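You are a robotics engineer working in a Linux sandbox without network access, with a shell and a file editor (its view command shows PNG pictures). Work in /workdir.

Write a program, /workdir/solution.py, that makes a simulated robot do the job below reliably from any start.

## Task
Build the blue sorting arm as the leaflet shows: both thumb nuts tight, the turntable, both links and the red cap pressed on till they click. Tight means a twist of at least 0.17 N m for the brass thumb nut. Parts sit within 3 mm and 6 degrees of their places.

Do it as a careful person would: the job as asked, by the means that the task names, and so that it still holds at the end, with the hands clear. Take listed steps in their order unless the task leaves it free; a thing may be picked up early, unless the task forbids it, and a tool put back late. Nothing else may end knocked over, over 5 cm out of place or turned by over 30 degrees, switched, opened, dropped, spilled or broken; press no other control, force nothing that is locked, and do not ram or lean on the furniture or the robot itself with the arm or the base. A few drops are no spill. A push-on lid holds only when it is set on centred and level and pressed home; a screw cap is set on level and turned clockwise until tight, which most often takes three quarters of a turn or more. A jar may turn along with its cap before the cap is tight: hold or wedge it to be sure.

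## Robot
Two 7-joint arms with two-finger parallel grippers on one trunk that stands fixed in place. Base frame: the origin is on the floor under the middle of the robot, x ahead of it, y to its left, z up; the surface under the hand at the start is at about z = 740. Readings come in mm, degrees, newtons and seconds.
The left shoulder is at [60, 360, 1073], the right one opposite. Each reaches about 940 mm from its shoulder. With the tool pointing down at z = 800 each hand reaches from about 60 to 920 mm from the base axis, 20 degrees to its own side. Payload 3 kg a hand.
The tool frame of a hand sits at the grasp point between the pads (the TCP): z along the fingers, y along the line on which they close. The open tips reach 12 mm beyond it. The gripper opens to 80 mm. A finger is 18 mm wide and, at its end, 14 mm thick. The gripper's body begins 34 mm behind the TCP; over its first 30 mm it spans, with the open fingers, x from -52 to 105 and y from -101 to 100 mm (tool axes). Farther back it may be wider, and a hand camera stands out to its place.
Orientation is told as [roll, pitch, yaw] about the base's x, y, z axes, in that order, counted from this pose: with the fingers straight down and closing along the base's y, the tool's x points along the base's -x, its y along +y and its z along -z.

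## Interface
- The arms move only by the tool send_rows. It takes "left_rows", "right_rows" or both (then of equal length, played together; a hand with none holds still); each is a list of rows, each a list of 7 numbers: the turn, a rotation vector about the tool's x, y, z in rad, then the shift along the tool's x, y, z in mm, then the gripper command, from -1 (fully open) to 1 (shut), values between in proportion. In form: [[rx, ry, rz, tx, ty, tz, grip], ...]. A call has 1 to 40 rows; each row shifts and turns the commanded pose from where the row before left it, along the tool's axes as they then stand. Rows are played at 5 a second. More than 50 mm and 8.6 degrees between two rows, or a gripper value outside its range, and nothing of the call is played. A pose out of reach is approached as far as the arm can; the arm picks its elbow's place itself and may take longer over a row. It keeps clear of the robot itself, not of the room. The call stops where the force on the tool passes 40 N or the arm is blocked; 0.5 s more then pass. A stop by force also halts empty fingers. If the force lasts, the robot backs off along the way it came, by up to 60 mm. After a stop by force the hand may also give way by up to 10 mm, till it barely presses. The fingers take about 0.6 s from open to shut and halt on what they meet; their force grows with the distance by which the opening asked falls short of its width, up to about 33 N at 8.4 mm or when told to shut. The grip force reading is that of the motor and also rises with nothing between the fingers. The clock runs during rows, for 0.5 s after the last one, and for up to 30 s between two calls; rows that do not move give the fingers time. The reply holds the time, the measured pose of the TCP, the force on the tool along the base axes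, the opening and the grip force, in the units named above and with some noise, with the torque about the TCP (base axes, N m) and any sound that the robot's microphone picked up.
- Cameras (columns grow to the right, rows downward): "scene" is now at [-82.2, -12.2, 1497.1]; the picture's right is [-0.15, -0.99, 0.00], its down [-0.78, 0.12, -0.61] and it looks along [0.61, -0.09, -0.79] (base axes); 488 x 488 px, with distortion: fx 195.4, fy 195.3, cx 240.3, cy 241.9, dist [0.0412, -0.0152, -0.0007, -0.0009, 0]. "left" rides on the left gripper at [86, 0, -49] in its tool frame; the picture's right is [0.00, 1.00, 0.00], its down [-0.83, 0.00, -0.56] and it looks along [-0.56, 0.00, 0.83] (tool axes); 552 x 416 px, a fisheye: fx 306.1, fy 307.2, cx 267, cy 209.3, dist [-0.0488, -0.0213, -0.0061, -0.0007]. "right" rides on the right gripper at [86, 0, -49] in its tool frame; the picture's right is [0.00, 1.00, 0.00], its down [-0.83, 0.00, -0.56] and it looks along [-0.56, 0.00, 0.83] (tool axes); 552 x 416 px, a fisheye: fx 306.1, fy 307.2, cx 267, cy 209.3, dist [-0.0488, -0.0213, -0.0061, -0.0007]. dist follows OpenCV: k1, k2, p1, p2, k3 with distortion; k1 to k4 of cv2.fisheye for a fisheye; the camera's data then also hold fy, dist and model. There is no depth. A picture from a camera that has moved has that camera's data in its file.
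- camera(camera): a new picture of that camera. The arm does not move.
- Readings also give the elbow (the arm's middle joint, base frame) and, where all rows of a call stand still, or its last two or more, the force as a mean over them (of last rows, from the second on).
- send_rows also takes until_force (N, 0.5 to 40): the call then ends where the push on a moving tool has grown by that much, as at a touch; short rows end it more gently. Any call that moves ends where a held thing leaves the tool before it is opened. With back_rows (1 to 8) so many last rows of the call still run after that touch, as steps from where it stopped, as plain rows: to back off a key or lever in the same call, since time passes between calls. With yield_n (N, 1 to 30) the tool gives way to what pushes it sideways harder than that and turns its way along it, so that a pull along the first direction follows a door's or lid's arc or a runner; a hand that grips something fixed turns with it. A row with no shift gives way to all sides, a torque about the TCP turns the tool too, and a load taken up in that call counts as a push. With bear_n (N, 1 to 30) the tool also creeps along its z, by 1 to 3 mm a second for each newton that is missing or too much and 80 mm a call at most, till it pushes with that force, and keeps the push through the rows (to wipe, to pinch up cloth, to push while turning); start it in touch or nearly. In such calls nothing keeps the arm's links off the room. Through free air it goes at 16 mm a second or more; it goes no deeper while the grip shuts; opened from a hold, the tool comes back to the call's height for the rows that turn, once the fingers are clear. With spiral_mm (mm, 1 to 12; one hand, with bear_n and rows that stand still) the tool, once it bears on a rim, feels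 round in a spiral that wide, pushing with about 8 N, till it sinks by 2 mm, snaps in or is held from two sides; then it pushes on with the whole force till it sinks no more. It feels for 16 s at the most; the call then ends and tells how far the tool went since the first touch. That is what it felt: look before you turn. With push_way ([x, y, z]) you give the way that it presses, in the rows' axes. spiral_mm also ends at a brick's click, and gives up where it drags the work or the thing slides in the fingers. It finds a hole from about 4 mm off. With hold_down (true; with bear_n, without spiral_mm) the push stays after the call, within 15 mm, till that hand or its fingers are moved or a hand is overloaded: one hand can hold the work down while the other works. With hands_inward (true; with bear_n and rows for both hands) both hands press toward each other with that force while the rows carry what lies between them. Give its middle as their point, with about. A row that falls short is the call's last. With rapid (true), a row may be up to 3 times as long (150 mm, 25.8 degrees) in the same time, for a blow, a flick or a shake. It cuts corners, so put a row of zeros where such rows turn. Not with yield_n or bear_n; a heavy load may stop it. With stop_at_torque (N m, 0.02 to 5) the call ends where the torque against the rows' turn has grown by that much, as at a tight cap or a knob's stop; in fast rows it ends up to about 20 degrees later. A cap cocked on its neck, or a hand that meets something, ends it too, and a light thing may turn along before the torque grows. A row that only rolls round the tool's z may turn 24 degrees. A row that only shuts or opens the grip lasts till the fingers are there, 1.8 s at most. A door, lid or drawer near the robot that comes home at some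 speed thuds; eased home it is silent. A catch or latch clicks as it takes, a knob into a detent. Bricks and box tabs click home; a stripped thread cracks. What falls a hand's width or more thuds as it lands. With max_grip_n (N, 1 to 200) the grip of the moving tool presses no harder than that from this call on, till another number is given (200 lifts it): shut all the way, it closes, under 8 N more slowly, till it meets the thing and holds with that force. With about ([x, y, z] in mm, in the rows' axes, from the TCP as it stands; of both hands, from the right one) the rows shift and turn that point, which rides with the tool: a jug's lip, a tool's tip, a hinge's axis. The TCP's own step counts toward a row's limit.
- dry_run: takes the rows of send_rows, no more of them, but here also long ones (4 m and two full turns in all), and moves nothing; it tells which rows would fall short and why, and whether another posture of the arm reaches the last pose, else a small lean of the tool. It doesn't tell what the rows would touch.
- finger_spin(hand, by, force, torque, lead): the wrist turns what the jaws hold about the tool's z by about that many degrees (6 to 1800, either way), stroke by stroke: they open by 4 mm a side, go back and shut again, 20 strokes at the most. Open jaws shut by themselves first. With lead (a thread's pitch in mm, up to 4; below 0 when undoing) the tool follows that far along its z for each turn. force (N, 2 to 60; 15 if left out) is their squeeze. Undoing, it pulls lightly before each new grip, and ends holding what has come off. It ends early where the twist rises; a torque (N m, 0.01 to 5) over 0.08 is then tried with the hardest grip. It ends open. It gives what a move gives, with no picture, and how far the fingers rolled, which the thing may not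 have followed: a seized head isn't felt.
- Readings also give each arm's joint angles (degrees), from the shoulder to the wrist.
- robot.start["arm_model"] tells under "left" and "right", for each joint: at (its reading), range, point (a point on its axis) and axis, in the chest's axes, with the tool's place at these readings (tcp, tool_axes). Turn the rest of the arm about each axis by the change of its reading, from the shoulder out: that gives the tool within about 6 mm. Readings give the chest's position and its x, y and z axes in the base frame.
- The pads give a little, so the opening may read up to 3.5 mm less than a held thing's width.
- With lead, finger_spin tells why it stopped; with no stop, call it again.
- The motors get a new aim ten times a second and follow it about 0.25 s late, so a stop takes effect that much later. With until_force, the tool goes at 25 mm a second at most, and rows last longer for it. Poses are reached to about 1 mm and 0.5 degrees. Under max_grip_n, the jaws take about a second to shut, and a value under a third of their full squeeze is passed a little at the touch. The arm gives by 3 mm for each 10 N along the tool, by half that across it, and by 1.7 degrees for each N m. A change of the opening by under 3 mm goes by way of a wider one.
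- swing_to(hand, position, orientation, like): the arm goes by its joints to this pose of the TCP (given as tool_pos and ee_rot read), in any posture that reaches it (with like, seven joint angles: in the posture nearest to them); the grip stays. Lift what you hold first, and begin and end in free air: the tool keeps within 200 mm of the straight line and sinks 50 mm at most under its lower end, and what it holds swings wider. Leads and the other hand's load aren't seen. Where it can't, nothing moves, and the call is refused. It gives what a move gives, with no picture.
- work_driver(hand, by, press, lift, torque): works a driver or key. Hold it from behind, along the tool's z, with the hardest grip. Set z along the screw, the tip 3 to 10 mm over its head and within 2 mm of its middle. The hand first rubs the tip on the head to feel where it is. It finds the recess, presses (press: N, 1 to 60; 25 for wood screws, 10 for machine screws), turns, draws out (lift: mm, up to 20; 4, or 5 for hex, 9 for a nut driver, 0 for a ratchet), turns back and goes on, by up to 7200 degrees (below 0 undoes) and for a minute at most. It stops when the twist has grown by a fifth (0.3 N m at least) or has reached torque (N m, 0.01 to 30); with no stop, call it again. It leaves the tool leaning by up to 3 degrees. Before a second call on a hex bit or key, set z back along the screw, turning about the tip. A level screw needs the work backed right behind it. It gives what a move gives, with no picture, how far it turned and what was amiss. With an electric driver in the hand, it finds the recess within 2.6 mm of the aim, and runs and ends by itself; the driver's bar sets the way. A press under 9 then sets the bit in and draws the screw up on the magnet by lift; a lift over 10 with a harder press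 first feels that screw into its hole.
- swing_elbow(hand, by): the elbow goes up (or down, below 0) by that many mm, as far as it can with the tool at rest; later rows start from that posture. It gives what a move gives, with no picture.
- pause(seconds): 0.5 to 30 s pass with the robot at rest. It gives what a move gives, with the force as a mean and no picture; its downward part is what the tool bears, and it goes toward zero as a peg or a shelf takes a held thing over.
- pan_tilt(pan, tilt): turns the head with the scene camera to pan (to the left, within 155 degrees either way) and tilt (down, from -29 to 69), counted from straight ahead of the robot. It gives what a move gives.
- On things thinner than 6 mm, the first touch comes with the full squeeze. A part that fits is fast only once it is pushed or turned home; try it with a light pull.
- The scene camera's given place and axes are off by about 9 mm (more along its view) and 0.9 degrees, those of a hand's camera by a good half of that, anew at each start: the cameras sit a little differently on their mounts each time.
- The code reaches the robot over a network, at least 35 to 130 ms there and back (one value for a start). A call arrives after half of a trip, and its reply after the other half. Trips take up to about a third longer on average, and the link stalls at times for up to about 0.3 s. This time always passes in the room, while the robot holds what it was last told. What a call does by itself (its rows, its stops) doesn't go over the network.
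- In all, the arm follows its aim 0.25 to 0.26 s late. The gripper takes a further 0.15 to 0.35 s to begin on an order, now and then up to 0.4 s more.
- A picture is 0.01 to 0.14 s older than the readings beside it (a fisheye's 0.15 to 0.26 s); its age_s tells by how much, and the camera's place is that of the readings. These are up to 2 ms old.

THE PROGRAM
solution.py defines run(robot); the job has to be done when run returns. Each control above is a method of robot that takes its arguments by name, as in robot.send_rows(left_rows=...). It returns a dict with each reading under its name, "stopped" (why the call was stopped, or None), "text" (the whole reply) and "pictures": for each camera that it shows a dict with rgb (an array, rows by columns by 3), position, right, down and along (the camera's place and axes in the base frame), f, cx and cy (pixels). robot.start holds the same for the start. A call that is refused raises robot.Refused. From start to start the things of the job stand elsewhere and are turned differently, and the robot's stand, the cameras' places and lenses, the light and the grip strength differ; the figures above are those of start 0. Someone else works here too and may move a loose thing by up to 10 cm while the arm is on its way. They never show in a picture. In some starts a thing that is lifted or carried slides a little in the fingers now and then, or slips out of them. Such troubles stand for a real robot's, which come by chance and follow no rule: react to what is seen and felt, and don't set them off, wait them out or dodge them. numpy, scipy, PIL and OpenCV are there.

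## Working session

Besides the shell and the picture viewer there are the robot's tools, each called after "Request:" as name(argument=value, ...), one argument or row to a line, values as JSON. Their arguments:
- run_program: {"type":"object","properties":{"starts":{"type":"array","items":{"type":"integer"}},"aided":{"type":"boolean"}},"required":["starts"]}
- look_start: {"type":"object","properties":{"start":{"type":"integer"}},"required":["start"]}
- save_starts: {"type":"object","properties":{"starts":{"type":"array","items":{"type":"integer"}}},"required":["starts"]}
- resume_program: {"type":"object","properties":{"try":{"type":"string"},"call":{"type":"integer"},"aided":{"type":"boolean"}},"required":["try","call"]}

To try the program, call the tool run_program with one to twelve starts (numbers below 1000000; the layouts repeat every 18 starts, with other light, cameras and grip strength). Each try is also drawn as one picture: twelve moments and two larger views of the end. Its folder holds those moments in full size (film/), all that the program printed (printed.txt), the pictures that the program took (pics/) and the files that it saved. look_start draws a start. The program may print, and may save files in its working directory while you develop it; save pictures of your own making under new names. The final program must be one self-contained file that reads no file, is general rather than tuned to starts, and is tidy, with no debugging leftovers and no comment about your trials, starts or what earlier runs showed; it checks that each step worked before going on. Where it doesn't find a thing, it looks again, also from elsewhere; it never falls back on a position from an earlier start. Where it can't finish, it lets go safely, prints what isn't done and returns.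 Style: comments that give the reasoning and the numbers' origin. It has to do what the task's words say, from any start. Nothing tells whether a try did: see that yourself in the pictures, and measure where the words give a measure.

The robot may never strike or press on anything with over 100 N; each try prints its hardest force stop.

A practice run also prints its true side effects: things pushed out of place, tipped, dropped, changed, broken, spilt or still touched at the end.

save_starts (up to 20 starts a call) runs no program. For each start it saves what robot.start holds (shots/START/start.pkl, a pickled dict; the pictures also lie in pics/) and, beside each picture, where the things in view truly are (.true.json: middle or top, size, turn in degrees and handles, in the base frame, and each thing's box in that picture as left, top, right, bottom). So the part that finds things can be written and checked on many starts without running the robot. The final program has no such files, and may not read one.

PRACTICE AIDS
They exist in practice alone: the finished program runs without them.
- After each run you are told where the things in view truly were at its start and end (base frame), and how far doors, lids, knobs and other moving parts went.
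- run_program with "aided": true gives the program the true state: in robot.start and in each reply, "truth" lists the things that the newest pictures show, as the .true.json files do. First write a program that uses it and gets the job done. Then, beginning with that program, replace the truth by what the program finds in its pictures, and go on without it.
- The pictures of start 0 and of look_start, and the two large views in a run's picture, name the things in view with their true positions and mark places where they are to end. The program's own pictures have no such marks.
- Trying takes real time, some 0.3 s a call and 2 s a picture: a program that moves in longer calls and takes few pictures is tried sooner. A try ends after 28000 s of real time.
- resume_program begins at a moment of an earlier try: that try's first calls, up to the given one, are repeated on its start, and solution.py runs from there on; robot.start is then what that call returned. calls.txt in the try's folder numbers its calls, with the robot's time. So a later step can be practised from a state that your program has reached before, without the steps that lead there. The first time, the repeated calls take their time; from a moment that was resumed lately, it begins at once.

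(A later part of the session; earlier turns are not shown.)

Request:
run_program(
  starts=[1],
  aided=true,
)

```text
start 1: the program ran to its end; ended at 276 s after 106 calls; force stops 0; side effects: none; picture: runs/008_start1/film.png
truly, at the start (base frame, mm): large servo middle [436.0, -96.0, 773.0], turned -95.0 degrees; white clamp plate middle [465.0, 140.0, 759.0], turned -90.0 degrees; blue side plate middle [680.0, 205.0, 778.0], turned -90.0 degrees; small servo middle [600.0, 198.0, 763.0], turned -180.0 degrees; blue side plate middle [680.0, 150.0, 778.0], turned -90.0 degrees; small servo middle [600.0, 117.0, 763.0], turned 0.0 degrees; blue bridge middle [431.0, -347.0, 757.0], turned -101.0 degrees; round electromagnet middle [399.0, -251.0, 772.0], turned 156.0 degrees; wooden magnet head middle [535.0, -386.0, 764.0], turned 70.0 degrees; blue forearm middle [651.0, -330.0, 786.0], turned -90.0 degrees; brass thumb nut middle [583.0, 30.0, 756.0], turned 5.0 degrees; brass thumb nut middle [469.0, 16.0, 756.0], turned 94.0 degrees; blue turntable middle [470.0, -240.0, 759.0], turned -90.0 degrees; blue forked link middle [695.0, 90.0, 791.0], turned -180.0 degrees; blue forked link middle [695.0, 40.0, 791.0], turned 0.0 degrees; red end cap middle [542.0, 21.0, 756.0], turned -162.0 degrees
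truly, at the end (base frame, mm): large servo middle [628.0, -93.0, 781.0], turned -90.0 degrees; white clamp plate middle [619.0, -93.0, 796.0], turned -90.0 degrees; blue side plate middle [680.0, 205.0, 778.0], turned -90.0 degrees; small servo middle [600.0, 198.0, 763.0], turned -180.0 degrees; blue side plate middle [680.0, 150.0, 778.0], turned -90.0 degrees; small servo middle [600.0, 118.0, 763.0], turned 0.0 degrees; blue bridge middle [431.0, -347.0, 757.0], turned -101.0 degrees; round electromagnet middle [399.0, -251.0, 772.0], turned 156.0 degrees; wooden magnet head middle [535.0, -386.0, 764.0], turned 70.0 degrees; blue forearm middle [651.0, -330.0, 786.0], turned -90.0 degrees; brass thumb nut middle [618.0, -37.0, 805.0], turned 20.0 degrees; brass thumb nut middle [469.0, 16.0, 756.0], turned 94.0 degrees; blue turntable middle [470.0, -240.0, 759.0], turned -90.0 degrees; blue forked link middle [695.0, 90.0, 791.0], turned -180.0 degrees; blue forked link middle [695.0, 40.0, 791.0], turned 0.0 degrees; red end cap middle [542.0, 21.0, 756.0], turned -162.0 degrees
```

```bash
cd /workdir; ls runs/008*; cat runs/008*/log.txt | grep -v "^left_\|^right_\|^chest\|^head\|^PIC"
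```

```text
calls.txt
film
film.png
log.txt
pics
printed.txt
solution.py
arr 4.7 [597.7, -102.6, 899.7] [-0.2, 0.1, 0.0] F [0.1, -0.5, 0.4] T [0.05, 0.0, -0.01] o 79.8 0.1  
tiny 5.6 [598.9, -102.6, 899.5] [0.0, 0.0, 0.0] F [-0.05, -0.04, 0.04] T [0.03, 0.01, 0.04] o 79.8 0.1  
tiny 6.6 [598.9, -102.6, 899.6] [0.0, 0.0, 0.0] F [0.11, 0.07, -0.05] T [0.01, -0.04, 0.0] o 79.8 0.1  
tiny 7.6 [598.9, -102.6, 899.6] [0.0, 0.0, 0.0] F [-0.17, -0.23, 0.15] T [0.02, 0.01, 0.02] o 79.8 0.0  
tiny 8.5 [598.9, -102.6, 899.6] [0.0, 0.0, 0.0] F [-0.1, 0.43, 0.0] T [0.0, -0.01, 0.02] o 79.8 0.0  
tiny 9.5 [598.9, -102.6, 899.6] [0.0, 0.0, 0.0] F [-0.16, -0.22, -0.02] T [0.01, 0.0, 0.0] o 79.8 0.0  
tiny 10.5 [598.9, -102.6, 899.6] [0.0, 0.0, 0.0] F [0.26, -0.02, -0.01] T [0.0, -0.01, -0.05] o 79.8 0.2  
tiny 11.5 [598.9, -102.6, 899.6] [0.0, 0.0, 0.0] F [-0.11, -0.1, 0.04] T [0.01, 0.0, 0.04] o 79.8 0.1  
tiny 12.4 [598.9, -102.6, 899.6] [0.0, 0.0, 0.0] F [-0.06, -0.19, 0.05] T [-0.04, 0.02, 0.0] o 79.8 0.0  
tiny 13.4 [598.9, -102.6, 899.6] [0.0, 0.0, 0.0] F [0.06, 0.04, -0.01] T [0.0, -0.02, -0.02] o 79.8 0.1  
tiny 14.4 [598.9, -102.6, 899.6] [0.0, 0.0, 0.0] F [-0.09, -0.15, -0.3] T [0.0, 0.01, 0.03] o 79.8 0.1  
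down2 15.3 [599.1, -101.7, 898.7] [0.0, 0.0, 0.0] F [0.9, 0.6, 0.3] T [-0.02, 0.0, 0.02] o 79.8 0.0  
down2 16.3 [599.3, -100.6, 896.1] [0.0, 0.0, 0.0] F [-0.2, -0.2, 0.9] T [-0.02, 0.0, -0.02] o 79.8 0.0  
down2 17.3 [598.3, -100.5, 893.8] [0.0, 0.0, 0.0] F [-0.4, 0.3, 0.0] T [-0.01, 0.02, -0.01] o 79.8 0.1  
down2 18.2 [599.4, -100.5, 891.7] [0.0, 0.0, 0.0] F [1.5, -0.8, 0.3] T [-0.02, -0.02, 0.02] o 79.8 0.1  
down2 19.2 [598.9, -99.5, 889.0] [0.0, 0.0, 0.1] F [-0.1, 0.2, 0.8] T [0.0, 0.01, 0.02] o 79.8 0.0  
down2 20.2 [598.8, -99.6, 886.8] [0.0, 0.0, 0.0] F [0.2, 0.0, -0.6] T [-0.01, -0.01, 0.01] o 79.8 0.1  
down2 21.1 [598.9, -99.6, 885.0] [0.0, 0.0, 0.0] F [-0.5, 0.0, 0.2] T [0.01, 0.01, 0.01] o 79.8 0.0  
down2 22.1 [598.7, -99.6, 883.5] [0.0, 0.0, 0.0] F [0.0, 0.0, -0.2] T [0.0, 0.01, 0.0] o 79.8 0.1  
down2 23.1 [598.7, -100.7, 881.6] [0.0, 0.0, 0.0] F [-0.9, 0.1, 0.5] T [0.01, 0.03, -0.01] o 79.8 0.0  
down2 24.0 [598.8, -100.1, 880.3] [0.0, 0.0, 0.0] F [0.4, 0.5, -0.8] T [0.01, 0.02, 0.03] o 79.8 0.0  
down2 25.0 [598.8, -99.7, 877.5] [0.0, 0.0, 0.0] F [-0.1, 0.0, 0.2] T [-0.02, -0.01, 0.0] o 79.8 0.1  
down2 26.0 [599.1, -99.8, 875.9] [0.0, 0.0, 0.0] F [0.1, -0.4, 0.4] T [0.01, 0.0, -0.03] o 79.8 0.1  
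settled 2 30.8 [435.6, -95.7, 779.3] [-0.2, 0.0, -5.0] F [0.3, 0.1, -1.1] T [-0.06, 0.01, 0.01] o 33.7 0.0  
grip 32.0 [435.6, -95.7, 779.3] [-0.2, 0.0, -5.0] F [0.18, -0.05, 0.17] T [0.01, -0.02, -0.03] o 19.8 44.3  
lifted 33.5 [437.5, -97.0, 870.8] [-0.2, 0.0, -5.0] F [0.7, -0.7, -0.5] T [0.0, 0.05, 0.0] o 19.8 43.9  
   truth large servo [438.0, -97.0, 864.0] -95.0 0 [840.0, 888.0]
settled 5 41.2 [630.1, -94.9, 805.4] [0.2, 0.0, 0.1] F [-0.2, 0.0, -1.0] T [-0.01, 0.02, 0.0] o 19.8 44.2  
   truth large servo [630.0, -95.0, 799.0] -90.0 0 [775.0, 823.0]
down 43.4 [631.4, -94.0, 801.4] [0.2, 0.0, 0.1] F [-0.2, 0.3, 0.8] T [-0.02, 0.0, 0.02] o 19.8 44.9 stopped in row 4 (right hand): the force on the tool changed by as much as was asked; the commanded pose now lies on the row's line, as far along as the tool got {'stopped in row 4 (right hand)': "the force on the tool changed by as much as was asked; the commanded pose now lies on the row's line, as far along as the tool got"}
still 44.3 [630.4, -93.7, 801.0] [0.2, 0.0, 0.1] F [0.2, 0.22, -0.25] T [-0.02, 0.04, -0.04] o 19.8 44.6  
spiral 47.7 [630.1, -94.4, 787.4] [-0.2, 0.0, 0.1] F [-1.64, -0.97, 5.38] T [-0.02, -0.03, 0.02] o 19.8 44.7 stopped in row 2 (right hand): it sank and bears again, or is held from two sides; the commanded pose is now the measured one {'the right tool went since the first touch': [-0.6, -0.4, -13.6], 'stopped in row 2 (right hand)': 'it sank and bears again, or is held from two sides; the commanded pose is now the measured one'}
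clock: 47.7
right joints allow a turn about the tool's z of: [130.0, -270.0]
the right tool went since the first touch: [-0.6, -0.4, -13.6]
stopped in row 2 (right hand): it sank and bears again, or is held from two sides; the commanded pose is now the measured one
still 48.7 [630.1, -94.4, 787.4] [-0.2, 0.0, 0.0] F [-0.15, -0.22, 0.61] T [0.03, 0.0, -0.03] o 19.8 43.8  
grip 49.8 [630.1, -94.4, 787.4] [-0.2, 0.0, 0.0] F [0.17, 0.1, 0.03] T [0.03, -0.04, -0.01] o 35.3 0.0  
   truth large servo [630.0, -94.0, 781.0] -90.0 0 [757.0, 804.0]
settled 2 63.1 [465.6, 139.4, 763.2] [-0.2, -0.1, -90.0] F [0.5, 0.0, 0.4] T [0.03, -0.02, -0.01] o 50.1 0.0  
grip 64.8 [465.8, 139.7, 763.4] [0.2, -0.1, -90.1] F [-0.21, 0.09, 0.4] T [-0.02, -0.01, 0.02] o 35.2 44.1  
lifted 66.4 [464.7, 138.1, 853.7] [0.1, -0.1, -90.0] F [-0.2, -0.1, 0.2] T [0.01, 0.04, -0.02] o 35.2 44.3  
settled 5 74.3 [620.8, -94.3, 817.8] [-0.1, -0.2, -90.1] F [0.4, 0.6, -0.7] T [-0.02, 0.01, 0.02] o 35.2 44.1  
   truth white clamp plate [621.0, -94.0, 814.0] -90.0 0 [811.0, 817.0]
down 77.4 [620.5, -95.0, 805.1] [-0.1, -0.2, -90.1] F [-0.2, 1.1, 0.4] T [0.01, 0.0, -0.02] o 35.2 43.8 stopped in row 8 (left hand): the force on the tool changed by as much as was asked; the commanded pose now lies on the row's line, as far along as the tool got {'stopped in row 8 (left hand)': "the force on the tool changed by as much as was asked; the commanded pose now lies on the row's line, as far along as the tool got"}
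still 78.4 [620.6, -95.0, 805.2] [-0.1, -0.2, -90.1] F [-0.54, 0.12, -0.03] T [0.01, -0.03, 0.0] o 35.2 43.9  
spiral 95.6 [618.3, -95.4, 804.6] [1.3, 0.0, -88.5] F [-0.37, -0.23, 6.95] T [0.03, -0.11, -0.99] o 35.2 43.7  {'the left tool went since the first touch': [-2.5, -0.2, -0.5]}
grip 97.2 [618.2, -95.1, 804.8] [1.4, 0.0, -88.7] F [-0.06, 0.22, 0.5] T [0.0, -0.03, 0.0] o 50.1 0.0  
   truth white clamp plate [619.0, -94.0, 796.0] -90.0 0 [793.0, 798.0]
settled 2 107.0 [583.0, 30.1, 761.5] [0.3, 0.0, 0.0] F [0.2, 0.1, 0.1] T [-0.03, -0.01, 0.0] o 39.5 0.1  
grip 108.2 [583.0, 30.1, 761.6] [0.3, 0.0, 0.0] F [-0.14, -0.09, 0.36] T [0.03, 0.04, 0.02] o 23.9 43.9  
lifted 109.8 [583.0, 30.6, 853.3] [0.3, 0.0, 0.0] F [0.3, 0.6, -0.4] T [0.01, -0.02, -0.02] o 23.9 43.9  
settled 5 116.0 [620.1, -38.8, 825.9] [0.0, 0.3, 0.1] F [0.0, 0.4, -0.6] T [-0.01, 0.08, -0.04] o 23.9 44.2  
   truth brass thumb nut [620.0, -39.0, 820.0] 5.0 0 [813.0, 828.0]
   truth brass thumb nut [469.0, 16.0, 756.0] 94.0 0 [749.0, 763.0]
down 118.2 [619.9, -40.0, 822.8] [0.0, 0.3, 0.1] F [-0.5, -0.4, 0.1] T [0.02, -0.01, 0.01] o 23.9 43.5 stopped in row 4 (left hand): the force on the tool changed by as much as was asked; the commanded pose now lies on the row's line, as far along as the tool got {'stopped in row 4 (left hand)': "the force on the tool changed by as much as was asked; the commanded pose now lies on the row's line, as far along as the tool got"}
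still 119.2 [619.9, -40.0, 822.8] [0.0, 0.3, 0.1] F [0.21, -0.14, 0.08] T [-0.01, 0.04, 0.01] o 23.9 44.4  
spiral 123.8 [618.2, -37.7, 816.6] [0.1, 0.3, 0.0] F [-1.27, 0.08, 6.5] T [-0.05, -0.03, -0.01] o 23.9 44.5 stopped in row 2 (left hand): it sank and bears again, or is held from two sides; the commanded pose is now the measured one {'the left tool went since the first touch': [-1.9, 2.6, -6.1], 'stopped in row 2 (left hand)': 'it sank and bears again, or is held from two sides; the commanded pose is now the measured one'}
   truth brass thumb nut [618.0, -38.0, 811.0] 5.0 0 [804.0, 818.0]
   truth brass thumb nut [469.0, 16.0, 756.0] 94.0 0 [749.0, 763.0]
spin 167.9 [618.5, -37.7, 814.4] [-0.5, -0.2, 178.9] F [-0.18, 0.31, -0.15] T [0.0, -0.02, 0.03] o 38.8 0.2  {'fingers rolled': 720.0, 'strokes': 5}
   truth brass thumb nut [618.0, -38.0, 809.0] 21.0 0 [802.0, 816.0]
   truth brass thumb nut [469.0, 16.0, 756.0] 94.0 0 [749.0, 763.0]
spin 220.6 [618.5, -37.5, 812.5] [-0.9, -0.2, 178.1] F [-0.08, 0.14, -0.17] T [0.02, 0.02, 0.02] o 36.0 0.2  {'fingers rolled': 720.0, 'strokes': 5}
   truth brass thumb nut [618.0, -37.0, 807.0] 21.0 0 [800.0, 814.0]
   truth brass thumb nut [469.0, 16.0, 756.0] 94.0 0 [749.0, 763.0]
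spin 273.0 [618.3, -37.6, 812.4] [-1.3, -0.6, 177.2] F [-0.96, 0.5, 0.12] T [0.0, 0.01, -0.02] o 35.7 0.1  {'fingers rolled': 720.0, 'strokes': 5}
   truth brass thumb nut [618.0, -37.0, 805.0] 20.0 0 [798.0, 812.0]
   truth brass thumb nut [469.0, 16.0, 756.0] 94.0 0 [749.0, 763.0]
   truth brass thumb nut [618.0, -37.0, 805.0] 20.0 0 [798.0, 812.0]
   truth brass thumb nut [469.0, 16.0, 756.0] 94.0 0 [749.0, 763.0]
```

```bash
cd /workdir && ls && wc -l dev/*.py
```

```text
dev
pics
runs
shots
solution.py
start0
tab.py
v
   45 dev/base.py
   51 dev/cam.py
  153 dev/geo.py
   16 dev/m1.py
   44 dev/m2.py
   51 dev/m3.py
  119 dev/off.py
   14 dev/sheet.py
   40 dev/t1.py
   42 dev/xbase.py
  575 total
```

```bash
cd /workdir && cat dev/geo.py dev/xbase.py dev/t1.py
```

```text
import math
import numpy as np
import cv2
from scipy.spatial.transform import Rotation as Rot

X, Y, Z = np.eye(3)

def unit(v):
    v = np.asarray(v, float)
    return v / np.linalg.norm(v, axis=-1, keepdims=True)

def frame(R=None, p=(0, 0, 0)):
    T = np.eye(4)
    if R is not None:
        T[:3, :3] = R
    T[:3, 3] = p
    return T

def turn(axis, deg):
    return Rot.from_rotvec(unit(axis) * math.radians(deg)).as_matrix()

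def spin(axis, deg):
    return frame(turn(axis, deg))

def shift(x, y=None, z=None):
    return frame(None, x if y is None else (x, y, z))

def inv(T):
    return frame(T[:3, :3].T, -T[:3, :3].T @ T[:3, 3])

def apply(T, P):
    return np.asarray(P) @ T[:3, :3].T + T[:3, 3]

def twist(v):
    return frame(Rot.from_rotvec(v[3:]).as_matrix(), v[:3])

def untwist(T):
    return np.r_[T[:3, 3], Rot.from_matrix(T[:3, :3]).as_rotvec()]

AXES = {'z': np.eye(3), 'x': np.array([Y, Z, X]).T, 'y': np.array([X, Z, Y]).T}

class Solid:
    def __init__(s, low, high, colour, holes=(), round_=False, paint=False, bare=False):
        s.low, s.high, s.colour, s.holes, s.round, s.paint, s.bare = low, high, colour, holes, round_, paint, bare
        mid = (low.mean(0) + high.mean(0)) / 2
        nxt = np.roll(low, -1, 0)
        n = np.vstack([np.cross(nxt - low, high - low), np.tile(np.cross(low[1] - low[0], low[2] - low[1]), (2, 1))])
        on = np.vstack([low, low[:1], high[:1]])
        n = unit(n) * np.sign(((on - mid) * n).sum(1))[:, None]
        s.planes = np.c_[n, (n * on).sum(1)]

    def edges(s, step):
        if s.round:
            out = []
            for ring in (s.low, s.high):
                c = ring.mean(0); u = ring[0] - c; v = ring[len(ring) // 4] - c
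                k = max(8, int(2 * math.pi * np.linalg.norm(u) / step + .37))
                a = (np.arange(k)[:, None] + .5) * 2 * math.pi / k
                out.append(np.c_[c + u * np.cos(a) + v * np.sin(a), unit(v * np.cos(a) - u * np.sin(a))])
            return np.vstack(out)
        out = []
        for A, B in ((s.low, np.roll(s.low, -1, 0)), (s.high, np.roll(s.high, -1, 0)), (s.low, s.high)):
            for a, b in zip(A, B):
                L = np.linalg.norm(b - a); k = int(L / step + .37) or int(L > 2.2)
                if k:
                    out.append(np.c_[a + (b - a) * (np.arange(k)[:, None] + .5) / k, np.tile((b - a) / L, (k, 1))])
        return np.vstack(out) if out else np.zeros((0, 6))

def prism(outline, a, b, axis='z', colour=None, top=None, at=None, **kw):
    def lift(poly, h):
        P = np.c_[np.asarray(poly, float), np.full(len(poly), float(h))] @ AXES[axis].T
        return P if at is None else apply(at, P)
    return Solid(lift(outline, a), lift(outline if top is None else top, b), colour, **kw)

def rect(w, d, x=0, y=0):
    return [(x - w / 2, y - d / 2), (x + w / 2, y - d / 2), (x + w / 2, y + d / 2), (x - w / 2, y + d / 2)]

def box(xs, ys, zs, colour=None, **kw):
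    (x0, x1), (y0, y1), (z0, z1) = (sorted(v) if np.ndim(v) else (-v / 2, v / 2) for v in (xs, ys, zs))
    return prism([(x0, y0), (x1, y0), (x1, y1), (x0, y1)], z0, z1, 'z', colour, **kw)

def cyl(d, a, b, axis='z', colour=None, c=(0, 0), d2=None, **kw):
    n = 24 if d > 11 else 12
    ang = np.arange(n) * 2 * math.pi / n
    ring = np.c_[np.cos(ang), np.sin(ang)] / 2
    return prism(ring * d + c, a, b, axis, colour, top=ring * (d2 or d) + c, round_=True, **kw)

class Shape:
    def __init__(s, solids, step=3.0, keep=None):
        s.solids = solids
        bodies = [b for b in solids if not b.paint]
        s.bodies = bodies
        holes = [(i, h) for i, b in enumerate(bodies) for h in b.holes]
        every = bodies + [h for _, h in holes]
        s.owner = [i for i, _ in holes]
        s.planes = np.vstack([b.planes for b in every])
        s.first = np.cumsum([0] + [len(b.planes) for b in every])[:-1]
        s.sign = np.concatenate([np.full(len(b.planes), 1.0 if i < len(bodies) else -1.0) for i, b in enumerate(every)])
        drawn = [b for b in solids + [h for _, h in holes] if not b.bare]
        parts = [b.edges(step) for b in drawn] or [np.zeros((0, 6))]
        E = np.vstack(parts)
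        if keep is None:
            paint = np.concatenate([np.full(len(e), b.paint) for e, b in zip(parts, drawn)] or [np.zeros(0, bool)])
            u = unit(np.cross(E[:, 3:], unit([.31, .53, .79]))); v = np.cross(E[:, 3:], u)
            a = np.arange(24) * math.pi / 12 + .1
            ring = E[:, None, :3] + .45 * (u[:, None] * np.cos(a)[:, None] + v[:, None] * np.sin(a)[:, None])
            count = s.inside(ring.reshape(-1, 3)).reshape(-1, 24).sum(1)
            keep = paint | ((count > 0) & (count < 24) & (abs(count - 12) > 1))
        s.keep = keep
        s.E = E[keep]
        side = []
        for b in drawn:
            if b.round and b.colour is not None:
                c0, c1 = b.low.mean(0), b.high.mean(0); k = max(1, int(np.linalg.norm(c1 - c0) / step + .37))
                t = (np.arange(k)[:, None] + .5) / k
                r = np.linalg.norm(b.low[0] - c0) * (1 - t) + np.linalg.norm(b.high[0] - c1) * t
                side.append(np.c_[c0 + (c1 - c0) * t, np.tile(unit(c1 - c0), (k, 1)), r])
        s.side = np.vstack(side) if side else np.zeros((0, 7))
        s.corners = np.vstack([np.vstack([b.low, b.high]) for b in bodies])
        s.lo, s.hi = s.corners.min(0), s.corners.max(0)
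        s.mid = (s.lo + s.hi) / 2
        s.radius = np.linalg.norm(s.corners - s.mid, axis=1).max()

    def inside(s, P):
        if not len(P):
            return np.zeros(0, bool)
        d = np.maximum.reduceat(P @ s.planes[:, :3].T - s.planes[:, 3], s.first, 1) < 1e-6
        n = len(s.bodies)
        for j, i in enumerate(s.owner):
            d[:, i] &= ~d[:, n + j]
        return d[:, :n].any(1)

    def blocks(s, P, eye, slack=.2):
        D = eye - P
        gap = s.planes[:, 3] - slack * s.sign - P @ s.planes[:, :3].T
        rate = D @ s.planes[:, :3].T + 1e-9
        t = gap / rate
        enter = np.maximum(np.maximum.reduceat(np.where(rate < 0, t, -1e9), s.first, 1), 0)
        leave = np.minimum(np.minimum.reduceat(np.where(rate > 0, t, 1e9), s.first, 1), 1)
        hit = enter < leave
        n = len(s.bodies)
        for j, i in enumerate(s.owner):
            hit[:, i] &= ~((enter[:, n + j] <= enter[:, i]) & (leave[:, n + j] >= leave[:, i]))
        return hit[:, :n].any(1)

    def outline(s, eye):
        if not len(s.side):
            return s.E
        c, a, r = s.side[:, :3], s.side[:, 3:6], s.side[:, 6:]
        w = eye - c; w = w - a * (w * a).sum(1, keepdims=True)
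        L = np.linalg.norm(w, axis=1, keepdims=True) + 1e-9; w = w / L
        k = np.minimum(r / L, 1); q = np.cross(a, w) * np.sqrt(1 - k * k)
        return np.vstack([s.E, np.c_[c + r * (w * k + q), a], np.c_[c + r * (w * k - q), a]])
import time
R_DOWN = np.diag([-1.0, 1.0, -1.0])
LOG=open('log.txt','w')
def log(*a): print(*a,file=LOG,flush=True)
def tool(p,yaw=0,pitch=0): return frame(turn(Z,yaw)@turn(Y,pitch)@R_DOWN,p)
class Arm:
    def __init__(s,robot,h): s.r=robot; s.h=h; s.last=robot.start; s.g=-1.0; s.cmd=s.pose if h+'_tool_pos' in robot.start else None
    @property
    def pose(s): return frame(Rot.from_euler('xyz',s.last[s.h+'_ee_rot'],degrees=True).as_matrix()@R_DOWN,s.last[s.h+'_tool_pos'])
    def show(s,tag):
        L=s.last; h=s.h
        ex={k:v for k,v in L.items() if k not in('text','truth','pictures','clock','stopped') and not k.startswith(('left','right','chest','head'))}
        log(tag,L['clock'],L[h+'_tool_pos'],L[h+'_ee_rot'],'F',L.get(h+'_mean force',L[h+'_force']),'T',L[h+'_ft_torque'],'o',L[h+'_opening'],L[h+'_finger_force'],L['stopped'] or '',ex or '')
    def send(s,rows,tag=None,**kw):
        for i in range(0,len(rows),40):
            s.last=s.r.send_rows(**{s.h+'_rows':[[float(x) for x in r] for r in rows[i:i+40]]},**kw)
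            if s.last['stopped']: break
        if tag or s.last['stopped']: s.show(tag)
    def rows(s,A,B,step=45,deg=8):
        d=untwist(inv(A)@B); n=max(1,math.ceil(np.linalg.norm(d[:3])/step),math.ceil(math.degrees(np.linalg.norm(d[3:]))/deg))
        q=Rot.from_rotvec(d[3:]/n); return [[*d[3:]/n,*(q**-i).apply(d[:3]/n),s.g] for i in range(n)]
    def go(s,*W,step=45,still=0,tag=None,**kw):
        A=s.pose; rows=[]
        for B in W: rows+=s.rows(A,B,step); A=B
        s.send(rows+[[0]*6+[s.g]]*still,tag,**kw)
    def by(s,d,step=45,still=0,tag=None,**kw): s.go(shift(d)@s.pose,step=step,still=still,tag=tag,**kw)
    def settle(s,T,tol=.4,n=6):
        for i in range(n):
            e=untwist(inv(s.pose)@T)
            if np.linalg.norm(e[:2])<tol and abs(e[2])<1.2 and np.linalg.norm(e[3:])<.008: break
            s.go(s.pose@twist(e*.7),still=1)
        s.show(f'settled {i}')
    def open(s,w): s.g=1-w/40; s.send([[0]*6+[s.g]],'grip')
    def pic(s):
        s.send([[0]*6+[s.g]]); r=s.r.camera(camera=s.h); s.truth=r.get('truth'); log('PIC',s.h,s.last[s.h+'_tool_pos'],s.last[s.h+'_ee_rot'],s.last[s.h+'_opening']); return r
    def tr(s,*names):
        r=s.pic()
        for t in r.get('truth',[]):
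            if any(n in t['name'] for n in names): log('   truth',t['name'],t['centre'],t['yaw'],t['tilt'],t['foot_top_z'])
    def still(s,n=2): return [[0]*6+[s.g]]*n
    def pick(s,T,w,up=70):
        s.g=1-(w+14)/40; s.go(shift(0,0,up)@T,shift(0,0,15)@T); s.go(T,step=8); s.settle(T,.5,3); s.open(0); s.by([0,0,up],step=20,tag='lifted')
def run(robot):
    L,R=Arm(robot,'left'),Arm(robot,'right')
    L.go(tool([450,300,1000]))
    R.go(tool([600,-100,900]),tag='arr')
    for i in range(10): R.send([[0,0,0,.01*(-1)**i,0,0,-1]]+R.still(1),'tiny')
    for i in range(12): R.send([[0,0,0,0,0,2,-1]]+R.still(1),'down2')
    B=np.array([620,-95,749.])
    R.pick(tool([436,-96,749+30],-5),20,90)
    R.tr('large')
    T=tool(B+[10,0,6+30])
    R.go(shift(0,0,80)@T,shift(0,0,20)@T); R.settle(shift(0,0,20)@T)
    R.tr('large')
    R.by([0,0,-24],step=2,until_force=4,tag='down')
    R.send(R.still(),'still')
    R.send(R.still(),'spiral',bear_n=10,spiral_mm=3); log(R.last['text'])
    R.send(R.still(),'still')
    R.open(36); R.by([0,0,60]); R.tr('large')
    R.go(tool([450,-350,950]))
    L.go(tool([465,140,950],-90))
    L.pick(tool([465,140,763],-90),36,90)
    T=tool(B+[0,0,43+6],-90)
    L.go(shift(0,0,60)@T,shift(0,0,20)@T); L.settle(shift(0,0,20)@T)
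    L.tr('clamp')
    L.by([0,0,-24],step=2,until_force=4,tag='down')
    L.send(L.still(),'still')
    L.send(L.still(),'spiral',bear_n=10,spiral_mm=3)
    L.open(50); L.by([0,0,60]); L.tr('clamp')
    L.go(tool([583,30,860],0))
    L.pick(tool([583,30,749+14],0),25,90)
    T=tool(B+[0,56,48+14],0)
    L.go(shift(0,0,60)@T,shift(0,0,15)@T); L.settle(shift(0,0,15)@T)
    L.tr('nut')
    L.by([0,0,-16],step=1.5,until_force=3,tag='down')
    L.send(L.still(),'still')
    L.send(L.still(),'spiral',bear_n=8,spiral_mm=3)
    L.tr('nut')
    for i in range(3):
        L.last=robot.finger_spin(hand='left',by=720,torque=.25,lead=1.0); L.show('spin'); L.g=1-L.last['left_opening']/40
        L.tr('nut')
    L.by([0,0,60]); L.tr('nut')
```

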